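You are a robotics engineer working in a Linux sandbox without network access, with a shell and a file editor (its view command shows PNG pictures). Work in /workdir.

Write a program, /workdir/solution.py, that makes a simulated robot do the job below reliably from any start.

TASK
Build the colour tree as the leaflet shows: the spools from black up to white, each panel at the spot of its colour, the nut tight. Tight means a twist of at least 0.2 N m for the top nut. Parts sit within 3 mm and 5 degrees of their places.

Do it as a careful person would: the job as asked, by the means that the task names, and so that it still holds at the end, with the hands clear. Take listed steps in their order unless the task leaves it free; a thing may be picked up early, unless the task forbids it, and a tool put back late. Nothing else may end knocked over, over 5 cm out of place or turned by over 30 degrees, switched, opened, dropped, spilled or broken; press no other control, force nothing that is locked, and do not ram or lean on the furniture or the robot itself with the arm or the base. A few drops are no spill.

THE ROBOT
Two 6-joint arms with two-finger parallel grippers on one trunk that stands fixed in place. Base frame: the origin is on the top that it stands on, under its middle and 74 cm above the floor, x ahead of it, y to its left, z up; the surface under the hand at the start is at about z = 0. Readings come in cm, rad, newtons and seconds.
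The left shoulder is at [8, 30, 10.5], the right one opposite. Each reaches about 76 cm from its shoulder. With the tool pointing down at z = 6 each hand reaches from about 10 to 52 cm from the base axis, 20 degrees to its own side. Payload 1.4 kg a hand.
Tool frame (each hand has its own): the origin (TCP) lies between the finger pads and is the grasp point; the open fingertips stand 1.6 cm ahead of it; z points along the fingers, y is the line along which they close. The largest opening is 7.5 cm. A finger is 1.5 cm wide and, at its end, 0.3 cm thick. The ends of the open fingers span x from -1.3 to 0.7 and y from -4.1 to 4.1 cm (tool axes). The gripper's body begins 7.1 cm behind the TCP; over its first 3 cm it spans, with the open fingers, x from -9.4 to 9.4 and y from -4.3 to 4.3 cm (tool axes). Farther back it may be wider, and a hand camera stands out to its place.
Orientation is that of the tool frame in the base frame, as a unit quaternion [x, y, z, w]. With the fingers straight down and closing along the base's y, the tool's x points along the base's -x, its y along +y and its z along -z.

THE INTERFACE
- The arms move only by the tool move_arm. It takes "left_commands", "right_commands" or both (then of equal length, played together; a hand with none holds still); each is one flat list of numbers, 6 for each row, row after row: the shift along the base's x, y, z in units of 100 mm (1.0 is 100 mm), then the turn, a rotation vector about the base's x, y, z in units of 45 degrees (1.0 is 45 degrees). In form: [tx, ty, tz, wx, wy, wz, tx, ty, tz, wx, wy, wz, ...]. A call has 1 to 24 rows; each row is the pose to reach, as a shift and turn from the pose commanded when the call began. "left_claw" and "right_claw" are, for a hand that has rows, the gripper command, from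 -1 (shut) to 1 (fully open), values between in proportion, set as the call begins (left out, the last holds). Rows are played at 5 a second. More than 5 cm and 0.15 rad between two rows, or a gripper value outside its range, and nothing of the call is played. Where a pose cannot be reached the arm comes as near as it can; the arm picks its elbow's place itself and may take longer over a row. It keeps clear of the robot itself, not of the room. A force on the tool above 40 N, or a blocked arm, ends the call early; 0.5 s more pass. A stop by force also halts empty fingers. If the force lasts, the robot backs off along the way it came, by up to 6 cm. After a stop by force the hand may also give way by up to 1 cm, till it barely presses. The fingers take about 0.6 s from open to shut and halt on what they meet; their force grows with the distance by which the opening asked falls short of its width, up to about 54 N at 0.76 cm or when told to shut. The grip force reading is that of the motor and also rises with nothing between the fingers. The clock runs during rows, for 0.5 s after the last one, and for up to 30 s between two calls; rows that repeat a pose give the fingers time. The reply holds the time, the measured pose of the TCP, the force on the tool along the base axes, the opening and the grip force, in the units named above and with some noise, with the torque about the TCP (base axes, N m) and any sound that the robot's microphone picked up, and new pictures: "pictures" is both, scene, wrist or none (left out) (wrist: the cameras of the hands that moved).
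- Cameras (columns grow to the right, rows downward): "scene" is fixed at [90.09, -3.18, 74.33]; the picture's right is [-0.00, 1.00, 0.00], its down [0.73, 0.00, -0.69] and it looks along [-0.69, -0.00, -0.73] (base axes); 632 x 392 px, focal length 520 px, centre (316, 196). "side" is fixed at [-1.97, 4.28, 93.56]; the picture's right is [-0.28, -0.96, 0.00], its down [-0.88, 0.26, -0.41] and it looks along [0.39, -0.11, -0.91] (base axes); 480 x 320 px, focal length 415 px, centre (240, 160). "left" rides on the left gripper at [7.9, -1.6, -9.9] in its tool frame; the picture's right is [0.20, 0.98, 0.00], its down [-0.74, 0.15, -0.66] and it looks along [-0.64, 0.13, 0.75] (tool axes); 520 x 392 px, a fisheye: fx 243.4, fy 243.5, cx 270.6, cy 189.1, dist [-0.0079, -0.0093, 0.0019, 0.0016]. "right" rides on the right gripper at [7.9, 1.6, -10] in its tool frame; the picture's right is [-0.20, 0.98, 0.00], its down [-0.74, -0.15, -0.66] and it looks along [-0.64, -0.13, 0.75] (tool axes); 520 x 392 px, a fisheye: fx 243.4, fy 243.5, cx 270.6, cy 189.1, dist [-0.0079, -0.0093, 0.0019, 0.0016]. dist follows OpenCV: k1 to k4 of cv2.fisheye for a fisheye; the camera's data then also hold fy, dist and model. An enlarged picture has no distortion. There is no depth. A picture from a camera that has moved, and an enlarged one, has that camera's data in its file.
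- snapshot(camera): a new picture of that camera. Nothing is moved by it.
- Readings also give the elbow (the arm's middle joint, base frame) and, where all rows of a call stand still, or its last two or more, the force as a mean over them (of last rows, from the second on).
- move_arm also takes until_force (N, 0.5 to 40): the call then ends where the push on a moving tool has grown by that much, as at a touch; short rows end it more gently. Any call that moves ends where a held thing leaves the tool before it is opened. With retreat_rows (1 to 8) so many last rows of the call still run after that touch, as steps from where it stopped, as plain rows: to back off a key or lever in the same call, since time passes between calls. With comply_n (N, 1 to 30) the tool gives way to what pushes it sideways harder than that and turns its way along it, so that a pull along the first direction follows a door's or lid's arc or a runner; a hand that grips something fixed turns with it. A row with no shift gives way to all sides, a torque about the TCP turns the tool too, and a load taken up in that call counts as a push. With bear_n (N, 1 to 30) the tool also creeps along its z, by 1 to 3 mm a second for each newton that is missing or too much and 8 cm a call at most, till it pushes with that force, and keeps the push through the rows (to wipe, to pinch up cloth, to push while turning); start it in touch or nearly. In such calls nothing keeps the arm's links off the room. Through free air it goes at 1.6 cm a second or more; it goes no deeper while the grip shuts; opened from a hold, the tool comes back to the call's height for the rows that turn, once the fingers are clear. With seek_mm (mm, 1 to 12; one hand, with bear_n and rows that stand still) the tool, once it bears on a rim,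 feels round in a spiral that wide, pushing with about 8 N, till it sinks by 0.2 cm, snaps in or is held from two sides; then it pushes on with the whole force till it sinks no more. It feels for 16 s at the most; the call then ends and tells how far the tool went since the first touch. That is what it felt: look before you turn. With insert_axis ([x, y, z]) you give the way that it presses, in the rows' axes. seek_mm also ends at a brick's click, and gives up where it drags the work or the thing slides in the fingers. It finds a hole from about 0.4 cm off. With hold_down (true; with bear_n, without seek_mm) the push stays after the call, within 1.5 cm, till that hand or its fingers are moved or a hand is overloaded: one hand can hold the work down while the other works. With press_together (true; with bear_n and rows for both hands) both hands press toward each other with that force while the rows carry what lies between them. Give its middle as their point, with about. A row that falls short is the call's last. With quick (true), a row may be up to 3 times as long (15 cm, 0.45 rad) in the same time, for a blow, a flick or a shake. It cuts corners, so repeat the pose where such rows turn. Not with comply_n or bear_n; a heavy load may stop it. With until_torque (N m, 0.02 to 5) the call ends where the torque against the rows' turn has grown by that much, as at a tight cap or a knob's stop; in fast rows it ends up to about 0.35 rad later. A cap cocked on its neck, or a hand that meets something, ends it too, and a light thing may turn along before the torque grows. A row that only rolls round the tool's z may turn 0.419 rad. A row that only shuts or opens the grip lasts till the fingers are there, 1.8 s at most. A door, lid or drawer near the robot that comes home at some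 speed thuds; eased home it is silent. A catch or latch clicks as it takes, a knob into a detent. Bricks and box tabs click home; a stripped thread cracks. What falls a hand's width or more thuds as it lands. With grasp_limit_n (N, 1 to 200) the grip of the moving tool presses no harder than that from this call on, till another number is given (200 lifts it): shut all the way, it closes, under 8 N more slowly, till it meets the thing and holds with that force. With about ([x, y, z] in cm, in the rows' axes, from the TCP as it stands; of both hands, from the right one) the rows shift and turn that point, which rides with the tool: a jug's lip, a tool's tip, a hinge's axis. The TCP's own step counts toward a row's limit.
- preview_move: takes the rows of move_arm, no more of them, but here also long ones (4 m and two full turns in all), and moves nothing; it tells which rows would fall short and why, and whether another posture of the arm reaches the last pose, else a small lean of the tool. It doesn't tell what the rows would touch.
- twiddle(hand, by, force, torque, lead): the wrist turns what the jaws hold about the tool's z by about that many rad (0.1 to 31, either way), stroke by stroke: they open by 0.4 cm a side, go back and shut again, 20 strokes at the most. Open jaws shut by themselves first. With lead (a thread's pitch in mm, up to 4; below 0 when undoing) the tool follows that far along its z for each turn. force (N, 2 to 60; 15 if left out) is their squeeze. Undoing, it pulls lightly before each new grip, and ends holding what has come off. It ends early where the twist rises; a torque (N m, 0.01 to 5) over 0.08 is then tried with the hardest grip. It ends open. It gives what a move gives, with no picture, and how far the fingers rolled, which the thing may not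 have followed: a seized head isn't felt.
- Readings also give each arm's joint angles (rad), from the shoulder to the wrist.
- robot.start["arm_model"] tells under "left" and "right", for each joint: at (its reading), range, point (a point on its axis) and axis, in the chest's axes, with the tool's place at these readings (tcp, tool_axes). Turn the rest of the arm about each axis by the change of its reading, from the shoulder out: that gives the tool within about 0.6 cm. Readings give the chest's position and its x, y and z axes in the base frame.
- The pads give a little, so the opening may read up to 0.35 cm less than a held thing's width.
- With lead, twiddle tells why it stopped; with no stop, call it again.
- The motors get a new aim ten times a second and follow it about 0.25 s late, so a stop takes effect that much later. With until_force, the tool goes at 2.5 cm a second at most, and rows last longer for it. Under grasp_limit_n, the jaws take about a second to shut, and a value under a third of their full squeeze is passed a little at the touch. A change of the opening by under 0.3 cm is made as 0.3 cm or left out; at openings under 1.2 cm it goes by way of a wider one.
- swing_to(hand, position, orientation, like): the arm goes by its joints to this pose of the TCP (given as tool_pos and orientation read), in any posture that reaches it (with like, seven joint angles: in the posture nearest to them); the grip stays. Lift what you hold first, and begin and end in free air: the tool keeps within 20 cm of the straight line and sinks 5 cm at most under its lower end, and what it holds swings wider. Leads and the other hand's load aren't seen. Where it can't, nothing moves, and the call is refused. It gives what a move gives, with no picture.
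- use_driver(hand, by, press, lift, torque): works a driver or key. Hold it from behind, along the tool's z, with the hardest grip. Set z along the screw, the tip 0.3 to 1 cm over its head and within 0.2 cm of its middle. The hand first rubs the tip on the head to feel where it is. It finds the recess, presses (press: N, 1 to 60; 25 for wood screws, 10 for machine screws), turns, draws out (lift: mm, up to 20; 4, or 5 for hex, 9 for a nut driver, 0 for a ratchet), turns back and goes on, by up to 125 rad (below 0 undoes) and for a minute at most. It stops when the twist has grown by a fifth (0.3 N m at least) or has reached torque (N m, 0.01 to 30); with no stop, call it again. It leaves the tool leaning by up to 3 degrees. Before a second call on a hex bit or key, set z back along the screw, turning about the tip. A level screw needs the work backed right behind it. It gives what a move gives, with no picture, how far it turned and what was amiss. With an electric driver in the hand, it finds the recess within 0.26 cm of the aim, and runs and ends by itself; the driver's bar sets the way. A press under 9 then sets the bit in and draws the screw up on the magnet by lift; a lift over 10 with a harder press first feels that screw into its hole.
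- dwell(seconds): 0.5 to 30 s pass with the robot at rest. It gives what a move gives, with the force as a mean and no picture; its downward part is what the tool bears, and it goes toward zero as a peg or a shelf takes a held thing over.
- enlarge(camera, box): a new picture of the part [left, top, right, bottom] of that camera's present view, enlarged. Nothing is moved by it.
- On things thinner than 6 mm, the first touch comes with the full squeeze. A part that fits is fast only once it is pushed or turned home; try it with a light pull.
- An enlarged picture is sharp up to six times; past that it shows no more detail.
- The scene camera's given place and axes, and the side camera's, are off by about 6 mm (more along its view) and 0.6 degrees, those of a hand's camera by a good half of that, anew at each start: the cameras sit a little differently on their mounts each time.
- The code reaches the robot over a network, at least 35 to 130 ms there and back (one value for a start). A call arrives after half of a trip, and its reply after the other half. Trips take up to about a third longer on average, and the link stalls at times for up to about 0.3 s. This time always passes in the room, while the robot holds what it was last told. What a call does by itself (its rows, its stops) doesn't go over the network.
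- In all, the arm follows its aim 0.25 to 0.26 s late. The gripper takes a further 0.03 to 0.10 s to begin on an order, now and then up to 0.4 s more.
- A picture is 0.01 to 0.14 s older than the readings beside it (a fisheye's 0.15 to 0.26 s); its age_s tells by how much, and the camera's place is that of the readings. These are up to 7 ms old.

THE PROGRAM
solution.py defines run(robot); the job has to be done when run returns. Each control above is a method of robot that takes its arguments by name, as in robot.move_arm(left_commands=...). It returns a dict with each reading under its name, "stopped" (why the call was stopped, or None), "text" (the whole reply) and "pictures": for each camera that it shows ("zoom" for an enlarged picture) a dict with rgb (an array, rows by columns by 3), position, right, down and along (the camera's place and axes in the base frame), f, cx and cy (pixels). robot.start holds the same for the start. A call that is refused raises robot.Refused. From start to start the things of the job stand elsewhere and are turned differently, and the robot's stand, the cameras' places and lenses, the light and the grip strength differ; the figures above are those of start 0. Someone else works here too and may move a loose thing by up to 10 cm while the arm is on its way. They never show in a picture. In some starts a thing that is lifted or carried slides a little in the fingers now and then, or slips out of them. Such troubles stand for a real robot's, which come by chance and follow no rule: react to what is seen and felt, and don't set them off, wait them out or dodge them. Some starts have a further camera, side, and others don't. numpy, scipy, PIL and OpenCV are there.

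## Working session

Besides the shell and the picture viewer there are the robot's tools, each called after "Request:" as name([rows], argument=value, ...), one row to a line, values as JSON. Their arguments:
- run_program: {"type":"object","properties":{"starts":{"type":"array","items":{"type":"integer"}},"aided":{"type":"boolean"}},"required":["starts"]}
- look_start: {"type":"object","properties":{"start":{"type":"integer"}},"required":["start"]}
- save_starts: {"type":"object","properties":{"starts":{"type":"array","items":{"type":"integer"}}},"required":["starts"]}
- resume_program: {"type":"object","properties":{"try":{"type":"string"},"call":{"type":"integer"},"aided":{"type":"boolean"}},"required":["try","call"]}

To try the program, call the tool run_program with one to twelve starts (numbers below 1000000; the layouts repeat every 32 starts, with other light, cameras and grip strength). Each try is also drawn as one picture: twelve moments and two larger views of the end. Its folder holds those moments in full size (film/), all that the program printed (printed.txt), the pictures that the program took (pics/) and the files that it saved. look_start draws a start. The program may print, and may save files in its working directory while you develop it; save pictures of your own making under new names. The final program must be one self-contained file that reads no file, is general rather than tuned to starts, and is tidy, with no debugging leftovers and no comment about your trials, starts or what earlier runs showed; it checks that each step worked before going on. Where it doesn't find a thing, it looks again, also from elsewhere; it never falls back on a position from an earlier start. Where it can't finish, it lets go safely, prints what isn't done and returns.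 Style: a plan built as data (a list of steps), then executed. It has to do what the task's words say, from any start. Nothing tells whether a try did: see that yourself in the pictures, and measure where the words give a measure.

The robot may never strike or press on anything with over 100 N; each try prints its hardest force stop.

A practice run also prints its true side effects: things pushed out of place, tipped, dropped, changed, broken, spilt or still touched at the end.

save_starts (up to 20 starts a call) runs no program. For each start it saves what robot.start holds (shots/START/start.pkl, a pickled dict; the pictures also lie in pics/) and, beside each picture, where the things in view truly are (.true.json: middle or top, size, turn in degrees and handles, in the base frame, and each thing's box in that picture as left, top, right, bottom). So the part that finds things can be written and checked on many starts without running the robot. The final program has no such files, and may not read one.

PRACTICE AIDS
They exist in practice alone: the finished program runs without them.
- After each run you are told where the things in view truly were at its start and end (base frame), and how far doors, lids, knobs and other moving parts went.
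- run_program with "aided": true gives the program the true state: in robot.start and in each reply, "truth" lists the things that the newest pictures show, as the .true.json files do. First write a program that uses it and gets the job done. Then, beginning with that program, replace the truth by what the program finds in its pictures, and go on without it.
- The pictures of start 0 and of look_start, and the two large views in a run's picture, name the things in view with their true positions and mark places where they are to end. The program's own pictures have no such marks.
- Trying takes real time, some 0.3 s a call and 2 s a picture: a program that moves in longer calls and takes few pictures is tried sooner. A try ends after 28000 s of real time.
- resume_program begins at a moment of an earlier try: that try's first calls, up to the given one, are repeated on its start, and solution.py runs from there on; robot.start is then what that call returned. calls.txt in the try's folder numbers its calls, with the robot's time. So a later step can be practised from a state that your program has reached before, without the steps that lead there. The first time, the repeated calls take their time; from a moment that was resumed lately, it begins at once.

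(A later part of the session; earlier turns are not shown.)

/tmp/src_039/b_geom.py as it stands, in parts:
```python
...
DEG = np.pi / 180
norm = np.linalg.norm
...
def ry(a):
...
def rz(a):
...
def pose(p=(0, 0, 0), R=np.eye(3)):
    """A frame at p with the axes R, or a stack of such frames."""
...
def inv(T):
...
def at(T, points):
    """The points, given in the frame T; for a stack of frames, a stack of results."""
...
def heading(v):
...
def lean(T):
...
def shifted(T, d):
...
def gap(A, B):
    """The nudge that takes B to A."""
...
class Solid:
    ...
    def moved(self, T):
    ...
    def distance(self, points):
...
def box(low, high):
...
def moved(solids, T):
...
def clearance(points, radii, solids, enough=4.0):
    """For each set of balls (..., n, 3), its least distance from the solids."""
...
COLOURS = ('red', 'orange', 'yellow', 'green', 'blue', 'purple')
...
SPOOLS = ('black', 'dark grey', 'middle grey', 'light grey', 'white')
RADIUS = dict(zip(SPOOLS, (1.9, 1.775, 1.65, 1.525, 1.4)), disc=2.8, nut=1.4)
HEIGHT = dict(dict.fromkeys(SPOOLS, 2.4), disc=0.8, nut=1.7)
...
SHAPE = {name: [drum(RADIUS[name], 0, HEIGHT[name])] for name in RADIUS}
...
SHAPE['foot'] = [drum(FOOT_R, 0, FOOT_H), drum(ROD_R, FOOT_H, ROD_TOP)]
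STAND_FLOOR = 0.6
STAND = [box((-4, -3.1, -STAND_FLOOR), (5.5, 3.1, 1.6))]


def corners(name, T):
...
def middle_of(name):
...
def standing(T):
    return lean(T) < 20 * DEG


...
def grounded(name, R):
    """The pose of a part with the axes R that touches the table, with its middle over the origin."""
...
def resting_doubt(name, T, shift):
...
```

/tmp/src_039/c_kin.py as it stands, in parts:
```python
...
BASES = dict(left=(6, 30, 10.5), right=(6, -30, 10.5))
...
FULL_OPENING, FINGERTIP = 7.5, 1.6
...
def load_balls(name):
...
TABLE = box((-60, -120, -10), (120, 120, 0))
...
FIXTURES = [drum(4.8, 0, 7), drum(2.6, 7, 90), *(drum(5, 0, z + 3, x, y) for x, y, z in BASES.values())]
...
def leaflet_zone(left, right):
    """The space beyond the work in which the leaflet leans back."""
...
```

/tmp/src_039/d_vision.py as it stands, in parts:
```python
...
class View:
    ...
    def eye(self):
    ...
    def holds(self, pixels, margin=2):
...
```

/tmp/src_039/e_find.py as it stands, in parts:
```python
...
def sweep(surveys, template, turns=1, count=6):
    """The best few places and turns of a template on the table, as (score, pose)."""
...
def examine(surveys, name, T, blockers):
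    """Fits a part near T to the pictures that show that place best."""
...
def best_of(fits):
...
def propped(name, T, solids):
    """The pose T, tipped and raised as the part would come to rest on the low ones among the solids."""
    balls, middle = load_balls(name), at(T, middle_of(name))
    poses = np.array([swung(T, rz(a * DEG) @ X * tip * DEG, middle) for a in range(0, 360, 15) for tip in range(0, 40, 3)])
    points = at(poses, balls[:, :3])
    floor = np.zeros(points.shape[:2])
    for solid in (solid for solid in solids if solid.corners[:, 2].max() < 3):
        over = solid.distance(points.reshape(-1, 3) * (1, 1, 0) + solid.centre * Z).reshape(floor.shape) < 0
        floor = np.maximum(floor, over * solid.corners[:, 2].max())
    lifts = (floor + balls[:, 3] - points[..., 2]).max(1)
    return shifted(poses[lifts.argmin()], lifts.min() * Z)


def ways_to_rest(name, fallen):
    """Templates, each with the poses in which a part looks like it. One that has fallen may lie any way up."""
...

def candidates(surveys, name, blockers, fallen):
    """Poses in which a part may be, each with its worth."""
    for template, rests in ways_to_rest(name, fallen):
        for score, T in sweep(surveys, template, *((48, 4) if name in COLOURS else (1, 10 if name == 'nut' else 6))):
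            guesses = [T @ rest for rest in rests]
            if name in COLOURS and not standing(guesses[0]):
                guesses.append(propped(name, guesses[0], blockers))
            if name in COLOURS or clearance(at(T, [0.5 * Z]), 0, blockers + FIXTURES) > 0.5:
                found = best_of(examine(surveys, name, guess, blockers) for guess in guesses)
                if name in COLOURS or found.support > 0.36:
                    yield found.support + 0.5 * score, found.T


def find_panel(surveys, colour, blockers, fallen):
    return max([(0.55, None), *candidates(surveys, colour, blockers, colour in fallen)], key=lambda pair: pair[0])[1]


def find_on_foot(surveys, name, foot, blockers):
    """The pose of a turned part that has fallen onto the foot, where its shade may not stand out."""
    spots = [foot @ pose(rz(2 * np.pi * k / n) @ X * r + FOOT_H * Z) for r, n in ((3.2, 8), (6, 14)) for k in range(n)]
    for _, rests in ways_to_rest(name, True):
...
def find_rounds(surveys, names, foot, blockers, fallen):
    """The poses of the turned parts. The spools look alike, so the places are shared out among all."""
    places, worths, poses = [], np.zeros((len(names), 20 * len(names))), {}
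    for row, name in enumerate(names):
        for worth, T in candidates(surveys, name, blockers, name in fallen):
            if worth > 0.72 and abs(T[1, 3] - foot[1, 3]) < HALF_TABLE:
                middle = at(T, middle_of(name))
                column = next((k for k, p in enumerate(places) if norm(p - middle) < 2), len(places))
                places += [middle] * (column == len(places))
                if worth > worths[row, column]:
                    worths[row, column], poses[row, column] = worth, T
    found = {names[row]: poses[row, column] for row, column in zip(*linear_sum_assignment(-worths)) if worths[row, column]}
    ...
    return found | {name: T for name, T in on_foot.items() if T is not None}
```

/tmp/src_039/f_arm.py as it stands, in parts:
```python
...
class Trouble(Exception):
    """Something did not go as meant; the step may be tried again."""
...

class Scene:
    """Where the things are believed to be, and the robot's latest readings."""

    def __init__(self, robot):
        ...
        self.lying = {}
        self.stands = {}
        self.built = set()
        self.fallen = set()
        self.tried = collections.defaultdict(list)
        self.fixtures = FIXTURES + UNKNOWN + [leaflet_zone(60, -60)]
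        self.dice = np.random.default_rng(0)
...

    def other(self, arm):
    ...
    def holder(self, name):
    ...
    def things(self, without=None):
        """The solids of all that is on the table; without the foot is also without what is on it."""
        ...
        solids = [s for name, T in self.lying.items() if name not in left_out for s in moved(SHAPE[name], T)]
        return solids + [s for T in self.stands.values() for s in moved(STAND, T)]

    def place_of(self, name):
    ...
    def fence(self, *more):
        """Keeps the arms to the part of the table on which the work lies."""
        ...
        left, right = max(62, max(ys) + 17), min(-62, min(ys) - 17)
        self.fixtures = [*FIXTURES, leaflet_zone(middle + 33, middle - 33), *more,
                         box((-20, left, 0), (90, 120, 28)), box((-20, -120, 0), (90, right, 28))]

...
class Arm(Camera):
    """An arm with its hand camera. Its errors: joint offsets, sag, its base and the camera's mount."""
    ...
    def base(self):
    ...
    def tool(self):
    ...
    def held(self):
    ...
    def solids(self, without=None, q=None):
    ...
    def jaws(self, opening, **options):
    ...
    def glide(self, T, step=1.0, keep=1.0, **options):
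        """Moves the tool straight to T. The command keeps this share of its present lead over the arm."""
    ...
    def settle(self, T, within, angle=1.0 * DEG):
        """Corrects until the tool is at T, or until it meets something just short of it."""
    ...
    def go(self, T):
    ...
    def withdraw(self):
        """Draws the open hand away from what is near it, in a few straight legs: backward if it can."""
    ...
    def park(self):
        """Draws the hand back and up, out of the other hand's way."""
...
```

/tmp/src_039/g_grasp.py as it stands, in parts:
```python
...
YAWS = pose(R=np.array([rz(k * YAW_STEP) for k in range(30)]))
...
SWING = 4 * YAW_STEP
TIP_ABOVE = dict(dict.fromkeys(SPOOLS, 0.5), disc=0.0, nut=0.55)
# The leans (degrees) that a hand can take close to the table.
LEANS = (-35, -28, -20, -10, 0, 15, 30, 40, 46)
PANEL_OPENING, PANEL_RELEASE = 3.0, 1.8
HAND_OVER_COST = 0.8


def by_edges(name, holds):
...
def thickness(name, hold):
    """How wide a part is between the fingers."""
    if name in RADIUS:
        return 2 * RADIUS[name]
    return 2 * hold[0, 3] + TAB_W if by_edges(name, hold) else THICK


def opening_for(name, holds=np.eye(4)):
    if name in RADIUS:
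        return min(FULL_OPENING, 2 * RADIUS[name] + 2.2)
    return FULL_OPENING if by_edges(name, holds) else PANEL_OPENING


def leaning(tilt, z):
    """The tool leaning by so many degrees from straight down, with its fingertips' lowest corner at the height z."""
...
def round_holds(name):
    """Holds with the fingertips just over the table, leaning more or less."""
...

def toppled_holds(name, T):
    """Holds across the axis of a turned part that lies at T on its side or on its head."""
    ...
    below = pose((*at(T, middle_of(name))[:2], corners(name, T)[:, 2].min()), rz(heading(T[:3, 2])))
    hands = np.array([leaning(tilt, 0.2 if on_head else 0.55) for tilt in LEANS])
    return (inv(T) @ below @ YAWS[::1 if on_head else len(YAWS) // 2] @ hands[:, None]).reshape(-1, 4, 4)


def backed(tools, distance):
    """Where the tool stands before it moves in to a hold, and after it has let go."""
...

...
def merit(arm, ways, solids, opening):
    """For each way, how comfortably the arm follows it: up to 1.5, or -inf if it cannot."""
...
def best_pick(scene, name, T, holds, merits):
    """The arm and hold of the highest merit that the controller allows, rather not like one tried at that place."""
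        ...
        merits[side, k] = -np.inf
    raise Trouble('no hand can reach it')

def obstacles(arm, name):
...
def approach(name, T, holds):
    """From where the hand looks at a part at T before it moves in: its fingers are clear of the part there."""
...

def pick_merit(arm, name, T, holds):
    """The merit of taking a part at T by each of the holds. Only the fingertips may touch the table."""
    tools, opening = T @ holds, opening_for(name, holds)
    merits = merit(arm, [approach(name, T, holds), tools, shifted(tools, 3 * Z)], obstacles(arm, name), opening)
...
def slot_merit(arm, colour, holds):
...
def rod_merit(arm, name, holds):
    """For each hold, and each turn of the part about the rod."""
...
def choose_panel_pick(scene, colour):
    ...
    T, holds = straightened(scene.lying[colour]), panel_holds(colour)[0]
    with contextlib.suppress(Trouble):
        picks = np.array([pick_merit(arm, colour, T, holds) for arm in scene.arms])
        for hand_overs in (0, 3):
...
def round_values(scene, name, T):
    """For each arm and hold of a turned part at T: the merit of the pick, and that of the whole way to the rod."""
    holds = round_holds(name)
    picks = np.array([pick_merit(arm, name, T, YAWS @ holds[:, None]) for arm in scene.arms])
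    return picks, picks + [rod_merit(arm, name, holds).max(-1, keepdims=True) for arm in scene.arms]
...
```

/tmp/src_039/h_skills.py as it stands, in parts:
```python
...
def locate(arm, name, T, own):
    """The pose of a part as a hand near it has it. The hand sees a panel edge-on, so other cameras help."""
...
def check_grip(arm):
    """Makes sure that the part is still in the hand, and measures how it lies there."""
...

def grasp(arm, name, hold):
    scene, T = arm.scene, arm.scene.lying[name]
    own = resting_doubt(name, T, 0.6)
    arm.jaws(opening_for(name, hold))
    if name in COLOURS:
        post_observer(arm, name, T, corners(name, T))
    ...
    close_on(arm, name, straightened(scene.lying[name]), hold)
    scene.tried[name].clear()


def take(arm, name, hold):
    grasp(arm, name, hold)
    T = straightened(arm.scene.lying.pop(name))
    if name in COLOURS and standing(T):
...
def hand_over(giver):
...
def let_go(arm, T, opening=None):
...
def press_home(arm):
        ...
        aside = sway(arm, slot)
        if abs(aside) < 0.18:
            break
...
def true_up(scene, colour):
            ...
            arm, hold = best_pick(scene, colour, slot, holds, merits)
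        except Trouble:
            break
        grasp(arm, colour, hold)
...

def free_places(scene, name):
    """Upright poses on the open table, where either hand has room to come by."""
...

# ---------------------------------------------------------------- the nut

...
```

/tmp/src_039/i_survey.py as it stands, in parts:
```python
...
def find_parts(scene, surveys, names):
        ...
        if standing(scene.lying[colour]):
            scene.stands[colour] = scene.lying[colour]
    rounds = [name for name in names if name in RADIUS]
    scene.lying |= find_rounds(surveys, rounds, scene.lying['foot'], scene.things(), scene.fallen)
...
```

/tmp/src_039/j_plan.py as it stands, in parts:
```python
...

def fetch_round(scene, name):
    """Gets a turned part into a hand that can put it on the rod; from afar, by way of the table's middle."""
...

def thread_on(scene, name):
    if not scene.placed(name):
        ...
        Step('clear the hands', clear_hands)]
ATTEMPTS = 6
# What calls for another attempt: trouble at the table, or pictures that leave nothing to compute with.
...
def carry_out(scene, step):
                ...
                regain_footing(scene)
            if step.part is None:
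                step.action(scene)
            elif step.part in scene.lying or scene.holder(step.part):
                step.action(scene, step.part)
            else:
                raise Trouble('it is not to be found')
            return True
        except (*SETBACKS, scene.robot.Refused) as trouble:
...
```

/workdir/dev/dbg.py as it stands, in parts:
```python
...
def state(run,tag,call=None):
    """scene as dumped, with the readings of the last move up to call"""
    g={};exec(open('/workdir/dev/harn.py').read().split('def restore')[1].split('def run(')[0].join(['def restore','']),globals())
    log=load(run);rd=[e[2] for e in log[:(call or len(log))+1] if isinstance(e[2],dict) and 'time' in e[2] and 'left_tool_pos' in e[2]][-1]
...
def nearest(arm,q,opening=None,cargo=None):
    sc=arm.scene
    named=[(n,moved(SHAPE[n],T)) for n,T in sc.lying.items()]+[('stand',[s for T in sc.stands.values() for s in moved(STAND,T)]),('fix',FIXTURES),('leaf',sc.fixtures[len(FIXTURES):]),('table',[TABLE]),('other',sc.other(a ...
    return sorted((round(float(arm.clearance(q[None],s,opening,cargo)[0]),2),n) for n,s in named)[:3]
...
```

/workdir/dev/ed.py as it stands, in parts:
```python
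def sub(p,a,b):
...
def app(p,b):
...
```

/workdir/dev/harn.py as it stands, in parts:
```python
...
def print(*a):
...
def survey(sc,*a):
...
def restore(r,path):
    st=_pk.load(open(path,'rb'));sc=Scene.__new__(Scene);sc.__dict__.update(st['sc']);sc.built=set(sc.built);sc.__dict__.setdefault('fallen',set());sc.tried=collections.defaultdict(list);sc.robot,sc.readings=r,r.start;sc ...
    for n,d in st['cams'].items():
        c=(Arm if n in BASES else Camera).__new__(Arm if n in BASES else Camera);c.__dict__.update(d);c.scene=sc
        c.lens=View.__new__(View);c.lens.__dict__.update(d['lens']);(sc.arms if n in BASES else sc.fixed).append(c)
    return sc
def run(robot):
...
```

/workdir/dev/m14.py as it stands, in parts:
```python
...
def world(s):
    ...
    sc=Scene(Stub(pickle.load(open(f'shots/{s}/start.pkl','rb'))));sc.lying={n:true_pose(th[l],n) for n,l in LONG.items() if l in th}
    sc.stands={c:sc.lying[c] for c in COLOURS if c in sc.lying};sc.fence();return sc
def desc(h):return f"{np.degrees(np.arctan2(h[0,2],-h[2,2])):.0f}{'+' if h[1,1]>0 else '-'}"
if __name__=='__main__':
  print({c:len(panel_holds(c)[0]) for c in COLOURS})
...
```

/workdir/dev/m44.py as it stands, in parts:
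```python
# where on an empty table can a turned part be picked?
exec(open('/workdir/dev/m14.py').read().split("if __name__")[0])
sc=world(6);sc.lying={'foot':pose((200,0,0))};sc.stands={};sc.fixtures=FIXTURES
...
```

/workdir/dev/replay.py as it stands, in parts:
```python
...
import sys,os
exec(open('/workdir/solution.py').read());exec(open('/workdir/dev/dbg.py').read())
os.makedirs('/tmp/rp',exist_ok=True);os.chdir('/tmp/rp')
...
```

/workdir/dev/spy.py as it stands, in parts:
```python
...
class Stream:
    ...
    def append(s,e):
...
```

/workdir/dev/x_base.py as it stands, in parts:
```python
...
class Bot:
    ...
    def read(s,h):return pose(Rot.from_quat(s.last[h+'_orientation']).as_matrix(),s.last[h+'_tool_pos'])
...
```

```bash
cd /workdir && export OMP_NUM_THREADS=1 OPENBLAS_NUM_THREADS=1 && cat > /tmp/e.py <<'E'
exec(open('dev/ed.py').read())
sub('b_geom.py','''STAND_FLOOR = 0.6
STAND = [box((-4, -3.1, -STAND_FLOOR), (5.5, 3.1, 1.6))]
''','''STAND_FLOOR, STAND_TOP = 0.6, 2.2


def stands_with(slots):
    """The stands as a piece about each slot, which reaches halfway to the next slot or a little beyond the last."""
    pieces = []
    for T in slots:
        ys = [y for x, y, _ in at(inv(T), [S[:3, 3] for S in slots]) if np.hypot(x, y) < 8]
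        low, high = max(min(ys), -0.9) - 2.3, min(max(ys), 0.9) + 2.3
        pieces.append(box((-4, low, 0), (5.5, high, STAND_TOP)).moved(pose(T[:3, 3] * (1, 1, 0), rz(heading(T[:3, 0])))))
    return pieces


def floor_under(points, solids):
    """The height of what lies below each point: the table, or one of the low ones among the solids."""
    flat = np.reshape(points, (-1, 3)) * (1, 1, 0)
    floor = np.zeros(len(flat))
    for solid in solids:
        top = solid.corners[:, 2].max()
        if top < 3:
            floor = np.maximum(floor, top * (solid.distance(flat + solid.centre * Z) < 0))
    return floor.reshape(np.shape(points)[:-1])
''')
sub('f_arm.py',"        self.stands = {}\n","        self.found_in, self.stands = {}, []\n")
sub('f_arm.py',"        return solids + [s for T in self.stands.values() for s in moved(STAND, T)]","        return solids + self.stands")
sub('i_survey.py',"            scene.stands[colour] = scene.lying[colour]\n","            scene.found_in[colour] = scene.lying[colour]\n    scene.stands = stands_with(scene.found_in.values())\n")
sub('f_arm.py','''        self.fixtures = [*FIXTURES, leaflet_zone(middle + 33, middle - 33), *more,''','''        robot = pose(np.mean([gap(arm.base(), arm.nominal)[3:] * (1, 1, 0) for arm in self.arms], 0))
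        self.fixtures = [*moved(FIXTURES, robot), leaflet_zone(middle + 33, middle - 33), *more,''')
sub('e_find.py','''    floor = np.zeros(points.shape[:2])
    for solid in (solid for solid in solids if solid.corners[:, 2].max() < 3):
        over = solid.distance(points.reshape(-1, 3) * (1, 1, 0) + solid.centre * Z).reshape(floor.shape) < 0
        floor = np.maximum(floor, over * solid.corners[:, 2].max())
    lifts = (floor + balls[:, 3] - points[..., 2]).max(1)''','''    lifts = (floor_under(points, solids) + balls[:, 3] - points[..., 2]).max(1)''')
sub('g_grasp.py',"TIP_ABOVE = dict(dict.fromkeys(SPOOLS, 0.5), disc=0.0, nut=0.55)","TIP_ABOVE = dict(dict.fromkeys(SPOOLS, 0.25), disc=0.0, nut=0.2)")
sub('g_grasp.py',"leaning(tilt, 0.2 if on_head else 0.55)","leaning(tilt, 0.1 if on_head else 0.25)")
sub('h_skills.py',"if abs(aside) < 0.18:","if abs(aside) < 0.15:")
sub('j_plan.py',"    holds = round_holds(name)\n    merits","    holds = shifted(round_holds(name), 0.35 * Z)\n    merits")
sub('dev/dbg.py',"[s for T in sc.stands.values() for s in moved(STAND,T)]","sc.stands")
sub('dev/m14.py',"sc.stands={c:sc.lying[c] for c in COLOURS if c in sc.lying};","sc.found_in={c:sc.lying[c] for c in COLOURS if c in sc.lying};sc.stands=stands_with(sc.found_in.values());")
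sub('dev/harn.py',"sc.dice=np.random.default_rng(0);sc.fence();sc.arms,sc.fixed=[],[]\n","sc.dice=np.random.default_rng(0);sc.arms,sc.fixed=[],[]\n    if isinstance(sc.stands,dict):sc.found_in=sc.stands;sc.stands=stands_with(sc.found_in.values())\n")
sub('dev/harn.py',"(sc.arms if n in BASES else sc.fixed).append(c)\n    return sc","(sc.arms if n in BASES else sc.fixed).append(c)\n    sc.fence();return sc")
E
python3 /tmp/e.py && cat > dev/m55.py <<'E'
# Monte Carlo: which fallen round parts can be grasped / dragged. m55.py name count layouts...
_n=__name__;__name__='x'
exec(open('/workdir/dev/m14.py').read())
Arm.USUAL=np.zeros(24)
def staged(s,name):
    sc=world(s);foot=sc.lying['foot']
    order=SPOOLS+('yellow','orange','red','purple','blue','green','disc','nut')
    for n in order[:order.index(name)]:sc.lying[n]=sc.place_of(n);sc.built.add(n)
    return sc,sc.lying.pop(name,None)
def fall(sc,name,T0,rng):
    b=load_balls(name);things=sc.things()+FIXTURES;foot=sc.lying['foot']
    while 1:
        a=rng.choice(dict(nut=[0,90,180],disc=[0]).get(name,[0,90]));R=rz(rng.uniform(0,7))@ry(a*DEG)
        p=(T0[:3,3]+rng.uniform()*(foot[:3,3]-T0[:3,3])+rng.normal(0,5,3))*(1,1,0)
        fl=floor_under(p,things);T=shifted(grounded(name,R),p+fl*Z)
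        ob=[t for t in things if t.corners[:,2].max()>fl+.1]
        if clearance(at(T,b[:,:3]),b[:,3]-.05,ob)<0 or p[0]<0:continue
        if a==90 or rng.uniform()<.3:
            d=(np.cross(T[:3,2],Z) if a==90 else T[:3,0])*.1
            for k in range(int(rng.exponential(50))):
                N=shifted(T,d)
                if clearance(at(N,b[:,:3]),b[:,3]-.05,ob)<0 or floor_under(at(N,middle_of(name)),things)!=fl:break
                T=N
        return T,a,fl
def feasible(sc,name,T,holds,opening):
    global opening_for
    o=opening_for;opening_for=lambda *a:opening
    try:return max(pick_merit(arm,name,T,holds).max() for arm in sc.arms)
    finally:opening_for=o
def around(name,T,yaws,z,leans=LEANS):
    below=pose((*at(T,middle_of(name))[:2],corners(name,T)[:,2].min()),rz(heading(T[:3,2])))
    return (inv(T)@below@pose(R=np.array([rz(a*DEG) for a in yaws]))@np.array([leaning(t,z) for t in leans])[:,None]).reshape(-1,4,4)
if _n=='__main__':
  name=sys.argv[1];tot=collections.Counter()
  for s in map(int,sys.argv[3:]):
    sc,T0=staged(s,name);rng=np.random.default_rng(s)
    if T0 is None:continue
    for k in range(int(sys.argv[2])):
        T,a,fl=fall(sc,name,T0,rng);d=2*RADIUS[name];yaws=(0,180) if a==90 else range(0,360,12);z=TIP_ABOVE[name]
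        up=1.0 if a==90 else .45*HEIGHT[name]
        V=[('base',yaws,z,d+2.2),('raised',yaws,up,d+2.2),('narrow',yaws,z,d+1.2),('raised narrow',yaws,up,d+1.2)]
        if a==90:V+=[('along',(90,270),z,HEIGHT[name]+2.2),('along narrow raised',(90,270),1,HEIGHT[name]+1.2)]
        V+=[('touch',range(0,360,12),(d if a==90 else HEIGHT[name]),0)]
        res=next((n for n,y,z,o in V if feasible(sc,name,T,around(name,T,y,z),min(o,7.5))>.25),'NONE')
        tot[res,'side' if a==90 else 'end',round(float(fl),1)]+=1
        if res=='NONE':print(s,at(T,middle_of(name)).round(1),a,'from foot',round(norm(at(T,middle_of(name))[:2]-sc.lying['foot'][:2,3]),1))
  for k in sorted(tot):print(k,tot[k])
E
(time python3 dev/m55.py nut 20 0 1 2 3 4 5 6 7 8 9 10 11 12 13 14 15 > /tmp/nut.txt) 2>&1 | grep real & python3 dev/m55.py 'light grey' 20 0 1 2 3 4 5 6 7 8 9 10 11 12 13 14 15 > /tmp/sp.txt; wait; cat /tmp/nut.txt /tmp/sp.txt
```

```text
real	0m35.656s
0 [44.3 -7.3  4. ] 90 from foot 5.9
0 [42.6 -8.3  4. ] 90 from foot 5.6
4 [40.7 -0.4  0.6] 180 from foot 9.5
4 [47.3 -0.1  0.6] 180 from foot 13.0
4 [44.2  1.9  1.4] 90 from foot 9.3
5 [40.6 17.5  3.2] 180 from foot 6.6
6 [17.2 -7.3  4. ] 90 from foot 3.8
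9 [31.8  1.8  4. ] 90 from foot 5.6
9 [ 12.1 -31.8   0.6] 180 from foot 44.5
12 [43.  18.9  3.8] 0 from foot 4.9
12 [49.1 20.5  1.2] 0 from foot 10.4
13 [36.5 24.1  3.2] 180 from foot 4.9
13 [36.4 24.9  3.2] 180 from foot 5.1
('NONE', 'end', 0.0) 4
('NONE', 'end', 2.6) 4
('NONE', 'side', 0.0) 1
('NONE', 'side', 2.6) 4
('along', 'side', 0.0) 4
('along', 'side', 2.6) 1
('along narrow raised', 'side', 0.0) 2
('base', 'end', 0.0) 180
('base', 'end', 2.2) 5
('base', 'end', 2.6) 2
('base', 'side', 0.0) 69
('base', 'side', 2.2) 9
('narrow', 'end', 2.6) 2
('narrow', 'side', 0.0) 1
('raised', 'end', 0.0) 4
('raised', 'end', 2.6) 1
('raised narrow', 'end', 2.6) 2
('raised narrow', 'side', 0.0) 1
('touch', 'end', 0.0) 5
('touch', 'end', 2.6) 5
('touch', 'side', 0.0) 9
('touch', 'side', 2.6) 5
11 [50.2  3.1  1.5] 90 from foot 20.7
11 [62.3 10.1  1.5] 90 from foot 30.9
13 [58.  16.6  1.2] 0 from foot 18.0
15 [50.3 30.1  1.5] 90 from foot 17.9
('NONE', 'end', 0.0) 1
('NONE', 'side', 0.0) 3
('along', 'side', 0.0) 6
('along', 'side', 2.6) 10
('along narrow raised', 'side', 0.0) 3
('along narrow raised', 'side', 2.6) 1
('base', 'end', 0.0) 89
('base', 'end', 2.6) 43
('base', 'side', 0.0) 94
('base', 'side', 0.8) 1
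('base', 'side', 2.6) 43
('narrow', 'side', 0.0) 1
('raised', 'end', 0.0) 1
('raised', 'end', 2.6) 1
('raised', 'side', 0.0) 5
('raised', 'side', 2.6) 2
('raised narrow', 'side', 0.0) 1
('touch', 'end', 0.0) 1
('touch', 'side', 0.0) 10
('touch', 'side', 2.6) 4
```

```bash
cd /workdir && export OMP_NUM_THREADS=1 OPENBLAS_NUM_THREADS=1 && cat > /tmp/e.py <<'E'
exec(open('dev/ed.py').read())
# ---- troubles
sub('f_arm.py','''class Scene:
''','''class Cramped(Trouble):
    """No hand has room at a part."""


class Scene:
''')
sub('f_arm.py',"        self.tried = collections.defaultdict(list)\n","        self.tried, self.misses = collections.defaultdict(list), collections.Counter()\n")
# ---- holds
sub('g_grasp.py','''PANEL_OPENING, PANEL_RELEASE = 3.0, 1.8
''','''PANEL_OPENING, PANEL_RELEASE = 3.0, 1.8
# How much wider than a turned part the fingers open: usually, and where it is narrow.
SLACK, TIGHT_SLACK = 2.2, 1.4
''')
sub('g_grasp.py','''    if name in RADIUS:
        return 2 * RADIUS[name]
''','''    if name in RADIUS:
        return HEIGHT[name] if np.abs(hold[..., 2, 1]).max() > 0.7 else 2 * RADIUS[name]
''')
sub('g_grasp.py','''def opening_for(name, holds=np.eye(4)):
    if name in RADIUS:
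        return min(FULL_OPENING, 2 * RADIUS[name] + 2.2)
''','''def opening_for(name, holds=np.eye(4), slack=SLACK):
    if name in RADIUS:
        return min(FULL_OPENING, thickness(name, holds) + slack)
''')
s=open('src/g_grasp.py').read()
a,b=s.index('def toppled_holds'),s.index('def backed')
sub('g_grasp.py',s[a:b],'''def loose_holds(name, T):
    """Sets of holds on a turned part that lies at T any way up, each with its worth:
    across its axis or, if it is on its side, by its two ends; low down, or higher up."""
    floor, on_side = corners(name, T)[:, 2].min(), abs(T[2, 2]) < 0.5
    for by_ends, (share, worth) in itertools.product(range(1 + on_side), ((0.17, 0), (0.7, -0.7))):
        x, y, z = at(T, HEIGHT[name] / 2 * Z if by_ends else middle_of(name))
        below = pose((x, y, floor), rz(heading(T[:3, 2]) + by_ends * np.pi / 2))
        hands = np.array([leaning(tilt, share * (z - floor)) for tilt in LEANS])
        yield (inv(T) @ below @ YAWS[::len(YAWS) // 2 if on_side else 1] @ hands[:, None]).reshape(-1, 4, 4), worth


def outcomes(name, holds):
    """If a turned part is set down by these holds with the hand at each of its leans:
    the part's axes, the right angle to which it then tips, and what that is worth."""
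    axes = np.array([leaning(tilt, 0)[:3, :3] for tilt in LEANS]) @ holds[..., None, :3, :3].swapaxes(-1, -2)
    tilt = np.arccos((axes[..., 2, 2] if name == 'nut' else np.abs(axes[..., 2, 2])).clip(-1, 1)) / (90 * DEG)
    return axes, np.rint(tilt) * 90 * DEG, -0.6 * np.rint(tilt) - 5 * np.abs(tilt - np.rint(tilt))


''')
sub('g_grasp.py',"    raise Trouble('no hand can reach it')","    raise Cramped('no hand can reach it')")
sub('g_grasp.py','''def pick_merit(arm, name, T, holds):
    """The merit of taking a part at T by each of the holds. Only the fingertips may touch the table."""
    tools, opening = T @ holds, opening_for(name, holds)''','''def pick_merit(arm, name, T, holds, slack=SLACK):
    """The merit of taking a part at T by each of the holds. Only the fingertips may touch the table."""
    tools, opening = T @ holds, opening_for(name, holds, slack)''')
sub('g_grasp.py','''    with contextlib.suppress(Trouble):
        picks =''','''    with contextlib.suppress(Cramped):
        picks =''')
app('g_grasp.py','''

def choose_loose_pick(scene, name):
    """The arm and hold for a turned part that is toppled or cramped, rather one by which it can be set upright."""
    T, sets = scene.lying[name], list(loose_holds(name, scene.lying[name]))
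    merits = [pick_merit(arm, name, T, holds, TIGHT_SLACK) + outcomes(name, holds)[2].max(-1) + worth
              for arm in scene.arms for holds, worth in sets]
    return best_pick(scene, name, T, np.concatenate([holds for holds, _ in sets]), merits)


def free_places(scene, name):
    """Upright poses on the open table, where either hand has room to come by."""
    points = np.array(list(itertools.product(range(16, 46, 3), range(-44, 45, 4), [0])), float)
    room = clearance(points[:, None] + Z, RADIUS.get(name, 7), scene.things(name) + scene.fixtures, 6)
    return pose(points[room > min(4.5, room.max() - 1)])


def choose_drag(scene, name):
    """The arm, the hold of its shut fingertips on top of a part, and the way along which to draw that into the open."""
    T, balls, solids = scene.lying[name], load_balls(name), obstacles(scene.arms[0], name)
    column = at(T, middle_of(name)) + np.arange(0, 3, 0.05)[:, None] * Z
    top = column[(clearance(column[:, None], 0, moved(SHAPE[name], T)) > 0).argmax()]
    tools = (pose(top) @ YAWS @ np.array([leaning(tilt, 0) for tilt in (-42, *LEANS, 54)])[:, None]).reshape(-1, 4, 4)
    ways = 5 * YAWS[:, :3, 0]
    walls = [solid for solid in solids if solid.corners[:, 2].max() > corners(name, T)[:, 2].min() + 0.5]
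    room = clearance(at(T, balls[:, :3]) + np.linspace(0, ways, 6)[:, :, None], balls[:, 3], walls)
    worth = room[-1] - 0.5 * norm(top + ways[:, None] - free_places(scene, name)[:, :3, 3], axis=-1).min(1)
    worth[room.min(0) < min(room[0, 0], 0.3) - 0.1] = -np.inf
    for k in np.argsort(-worth)[:min(6, np.isfinite(worth).sum())]:
        way = [approach(name, T, inv(T) @ tools), *(shifted(tools, step) for step in np.linspace(0, ways[k], 3))]
        with contextlib.suppress(Cramped):
            merits = [merit(arm, way, solids + [TABLE], 0) for arm in scene.arms]
            return *best_pick(scene, name, T, inv(T) @ tools, merits), ways[k]
    raise Cramped('no hand can reach it')
''')
# ---- skills
sub('h_skills.py','''def grasp(arm, name, hold):
    scene, T = arm.scene, arm.scene.lying[name]
    own = resting_doubt(name, T, 0.6)
    arm.jaws(opening_for(name, hold))
''','''def grasp(arm, name, hold, slack=SLACK):
    scene, T = arm.scene, arm.scene.lying[name]
    own = resting_doubt(name, T, 0.6)
    scene.misses[name] += 1
    arm.jaws(opening_for(name, hold, slack))
''')
sub('h_skills.py','''    scene.tried[name].clear()


def take(arm, name, hold):
    grasp(arm, name, hold)
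''','''    del scene.tried[name], scene.misses[name]


def take(arm, name, hold, slack=SLACK):
    grasp(arm, name, hold, slack)
''')
sub('h_skills.py',"        except Trouble:\n            break","        except Cramped:\n            break")
s=open('src/h_skills.py').read()
a,b=s.index('def free_places'),s.index('# ---------------------------------------------------------------- the nut')
sub('h_skills.py',s[a:b],'''# ---------------------------------------------------------------- bringing a part within reach

def set_down(arm, places):
    """Lowers the held part to the table at the best of these resting poses, and lets it go."""
    name, hold = arm.load, inv(arm.grip)
    places = places.reshape(-1, 4, 4)
    merits = pick_merit(arm, name, places, hold) - 0.01 * norm(places[:, :3, 3] - arm.held()[:3, 3], axis=1)
    if not np.isfinite(merits).any():
        raise Trouble('there is no free place for it')
    T = places[merits.argmax()]
    arm.scene.other(arm).park()
    arm.go(shifted(T, 3 * Z) @ hold)
    arm.settle(shifted(T, 0.1 * Z) @ hold, 0.2)
    let_go(arm, T)


def put_aside(arm):
    """Sets the held turned part down in the open. If it is toppled, the hand leans so as to turn it toward upright."""
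    scene, name = arm.scene, arm.load
    axes, tilts, worth = outcomes(name, inv(arm.grip))
    places = (free_places(scene, name)[:, None] @ YAWS).reshape(-1, 4, 4)
    ease = np.minimum(*(pick_merit(arm, name, places, leaning(LEANS[k], 1)) for k in (0, -1)))
    ease -= 0.02 * norm(places[:, :3, 3] - arm.held()[:3, 3], axis=1)
    places = places[np.argsort(-ease)[:30]] @ np.array([grounded(name, R) for R in axes])[:, None]
    best = (3 * worth + pick_merit(arm, name, places, inv(arm.grip)).max(1)).argmax()
    set_down(arm, places[best])
    T = scene.lying[name]
    rest = grounded(name, rz(heading(T[:3, 2])) @ ry(tilts[best]))
    scene.lying[name] = shifted(rest, at(T, middle_of(name)) * (1, 1, 0))


def move_aside(scene, name):
    arm, hold = choose_loose_pick(scene, name)
    take(arm, name, hold, TIGHT_SLACK)
    put_aside(arm)


def drag_out(scene, name):
    """Presses the shut fingertips lightly on a part and draws it out of its corner."""
    arm, hold, way = choose_drag(scene, name)
    T = scene.lying[name]
    scene.fallen.add(name)
    scene.misses[name] += 1
    arm.jaws(0)
    arm.go(approach(name, T, hold))
    T = locate(arm, name, T, resting_doubt(name, T, 0.6))
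    arm.settle(shifted(T @ hold, 0.7 * Z), 0.2)
    arm.glide(shifted(T @ hold, -0.4 * Z), 0.3)
    arm.glide(shifted(arm.tool(), way), 0.4)
    scene.lying[name] = shifted(T, way)
    del scene.tried[name], scene.misses[name]
    arm.glide(shifted(arm.tool(), 0.8 * Z), keep=0)
    arm.withdraw()
    survey(scene)


''')
# ---- plan
s=open('src/j_plan.py').read()
a,b=s.index('def fetch_round'),s.index('def thread_on')
sub('j_plan.py',s[a:b],'''def pick_up(scene, name):
    arm, hold = (choose_panel_pick if name in COLOURS else choose_round_pick)(scene, name)
    take(arm, name, hold)


def get_hold(scene, name):
    """Gets a part into a hand. One that is toppled or cramped is first brought into the open.
    The first means that there is room for is used; after repeated misses, the next one."""
    for _ in range(8):
        if scene.holder(name):
            return scene.holder(name)
        if name not in scene.lying:
            raise Trouble('it is not to be found')
        upright = standing(scene.lying[name])
        means = [pick_up] + [drag_out] * (not upright) if name in COLOURS else [pick_up] * upright + [move_aside, drag_out]
        first = max(0, scene.misses[name] - 1) % len(means)
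        for attempt in means[first:] + means[:first]:
            with contextlib.suppress(Cramped):
                attempt(scene, name)
                break
        else:
            break
    raise Trouble('no hand can reach it')


def fetch_round(scene, name):
    """Gets a turned part into a hand that can put it on the rod; from afar, by way of the table's middle."""
    for _ in range(4):
        arm = get_hold(scene, name)
        if rod_merit(arm, name, inv(arm.grip)).max() > 0:
            return arm
        places = free_places(scene, name)
        places = places[(pick_merit(arm, name, places[:, None] @ YAWS, inv(arm.grip)) > 0.8).any(1)][::2]
        if len(places):
            values = np.array([round_values(scene, name, T)[1].max() for T in places])
            set_down(arm, places[values >= values.max() - 0.15][:, None] @ YAWS)
        else:
            put_aside(arm)
    raise Trouble('no hand gets it to the rod')


def fetch_panel(scene, colour):
    """Gets a panel into a hand that can put it in its slot, passing it from hand to hand as often as that needs."""
    arm = get_hold(scene, colour)
    for _ in range(5):
        if not by_edges(colour, inv(arm.grip)) and slot_merit(arm, colour, inv(arm.grip)) > 0:
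            return arm
        arm = hand_over(arm)
        check_grip(arm)
    raise Trouble('no hand gets it to its slot')


''')
sub('j_plan.py','''            if step.part is None:
                step.action(scene)
            elif step.part in scene.lying or scene.holder(step.part):
                step.action(scene, step.part)
            else:
                raise Trouble('it is not to be found')
''','''            if step.part is None:
                step.action(scene)
            else:
                step.action(scene, step.part)
''')
sub('j_plan.py',"ATTEMPTS = 6","ATTEMPTS = 9")
sub('b_geom.py',"    return lean(T) < 20 * DEG","    return bool(lean(T) < 20 * DEG)")
# ---- finder
s=open('src/e_find.py').read()
a,b=s.index('def candidates'),s.index('def find_panel')
sub('e_find.py',s[a:b],'''def candidates(surveys, name, blockers, fallen):
    """Poses in which a part may be, each with its worth. A turned part that has fallen may also lie on a stand."""
    floors = (0, STAND_TOP) if fallen and name in RADIUS else (0,)
    turns, count = (48, 4) if name in COLOURS else (1, 10 if fallen or name == 'nut' else 6)
    for floor, (template, rests) in itertools.product(floors, ways_to_rest(name, fallen)):
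        raised = [(feature, round(z + floor, 1), *rest) for feature, z, *rest in template]
        for score, T in sweep(surveys, raised, turns, count):
            if name in RADIUS:
                T = shifted(T, floor_under(T[:3, 3], blockers) * Z)
                if abs(T[2, 3] - floor) > 1 or clearance(at(T, [0.7 * Z]), 0, blockers + FIXTURES) < 0.5:
                    continue
            guesses = [T @ rest for rest in rests]
            if name in COLOURS and not standing(guesses[0]):
                guesses.append(propped(name, guesses[0], blockers))
            found = best_of(examine(surveys, name, guess, blockers) for guess in guesses)
            if name in COLOURS or found.support > 0.36:
                yield found.support + 0.5 * score, found.T


''')
sub('e_find.py',"np.zeros((len(names), 20 * len(names)))","np.zeros((len(names), 40 * len(names)))")
sub('dev/harn.py',"sc.tried=collections.defaultdict(list);","sc.tried=collections.defaultdict(list);sc.misses=collections.Counter();")
E
python3 /tmp/e.py && cat dev/m49.py
```

```text
# m49.py RUN state a b name : find_parts after a drop
exec(open('dev/lib.py').read())
sc,sv,th=album(sys.argv[1],sys.argv[2],*map(int,sys.argv[3:5]));name=sys.argv[5];t0=time.time()
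for a in sc.arms:a.load=None
sc.fallen={name};find_parts(sc,sv,[n for n in (*COLOURS,*RADIUS) if n not in sc.built]);T=sc.lying.get(name);t=th[LONG[name]]
print(sys.argv[1],name,'true',t['centre'],t['tilt'],'found',T is not None and (at(T,(2,0,6.75) if name in COLOURS else (0,0,HEIGHT[name]/2)),round(lean(T)/DEG),T[2,:3],examine(sv,name,T,sc.things(name)).support),round(time.time()-t0))
if T is not None:
  if name in COLOURS:print([np.max(pick_merit(a,name,T,h(name)[0])).round(2) for a in sc.arms for h in (panel_holds,edge_holds)])
  else:print(round_values(sc,name,T)[1].max((1,2)))
```

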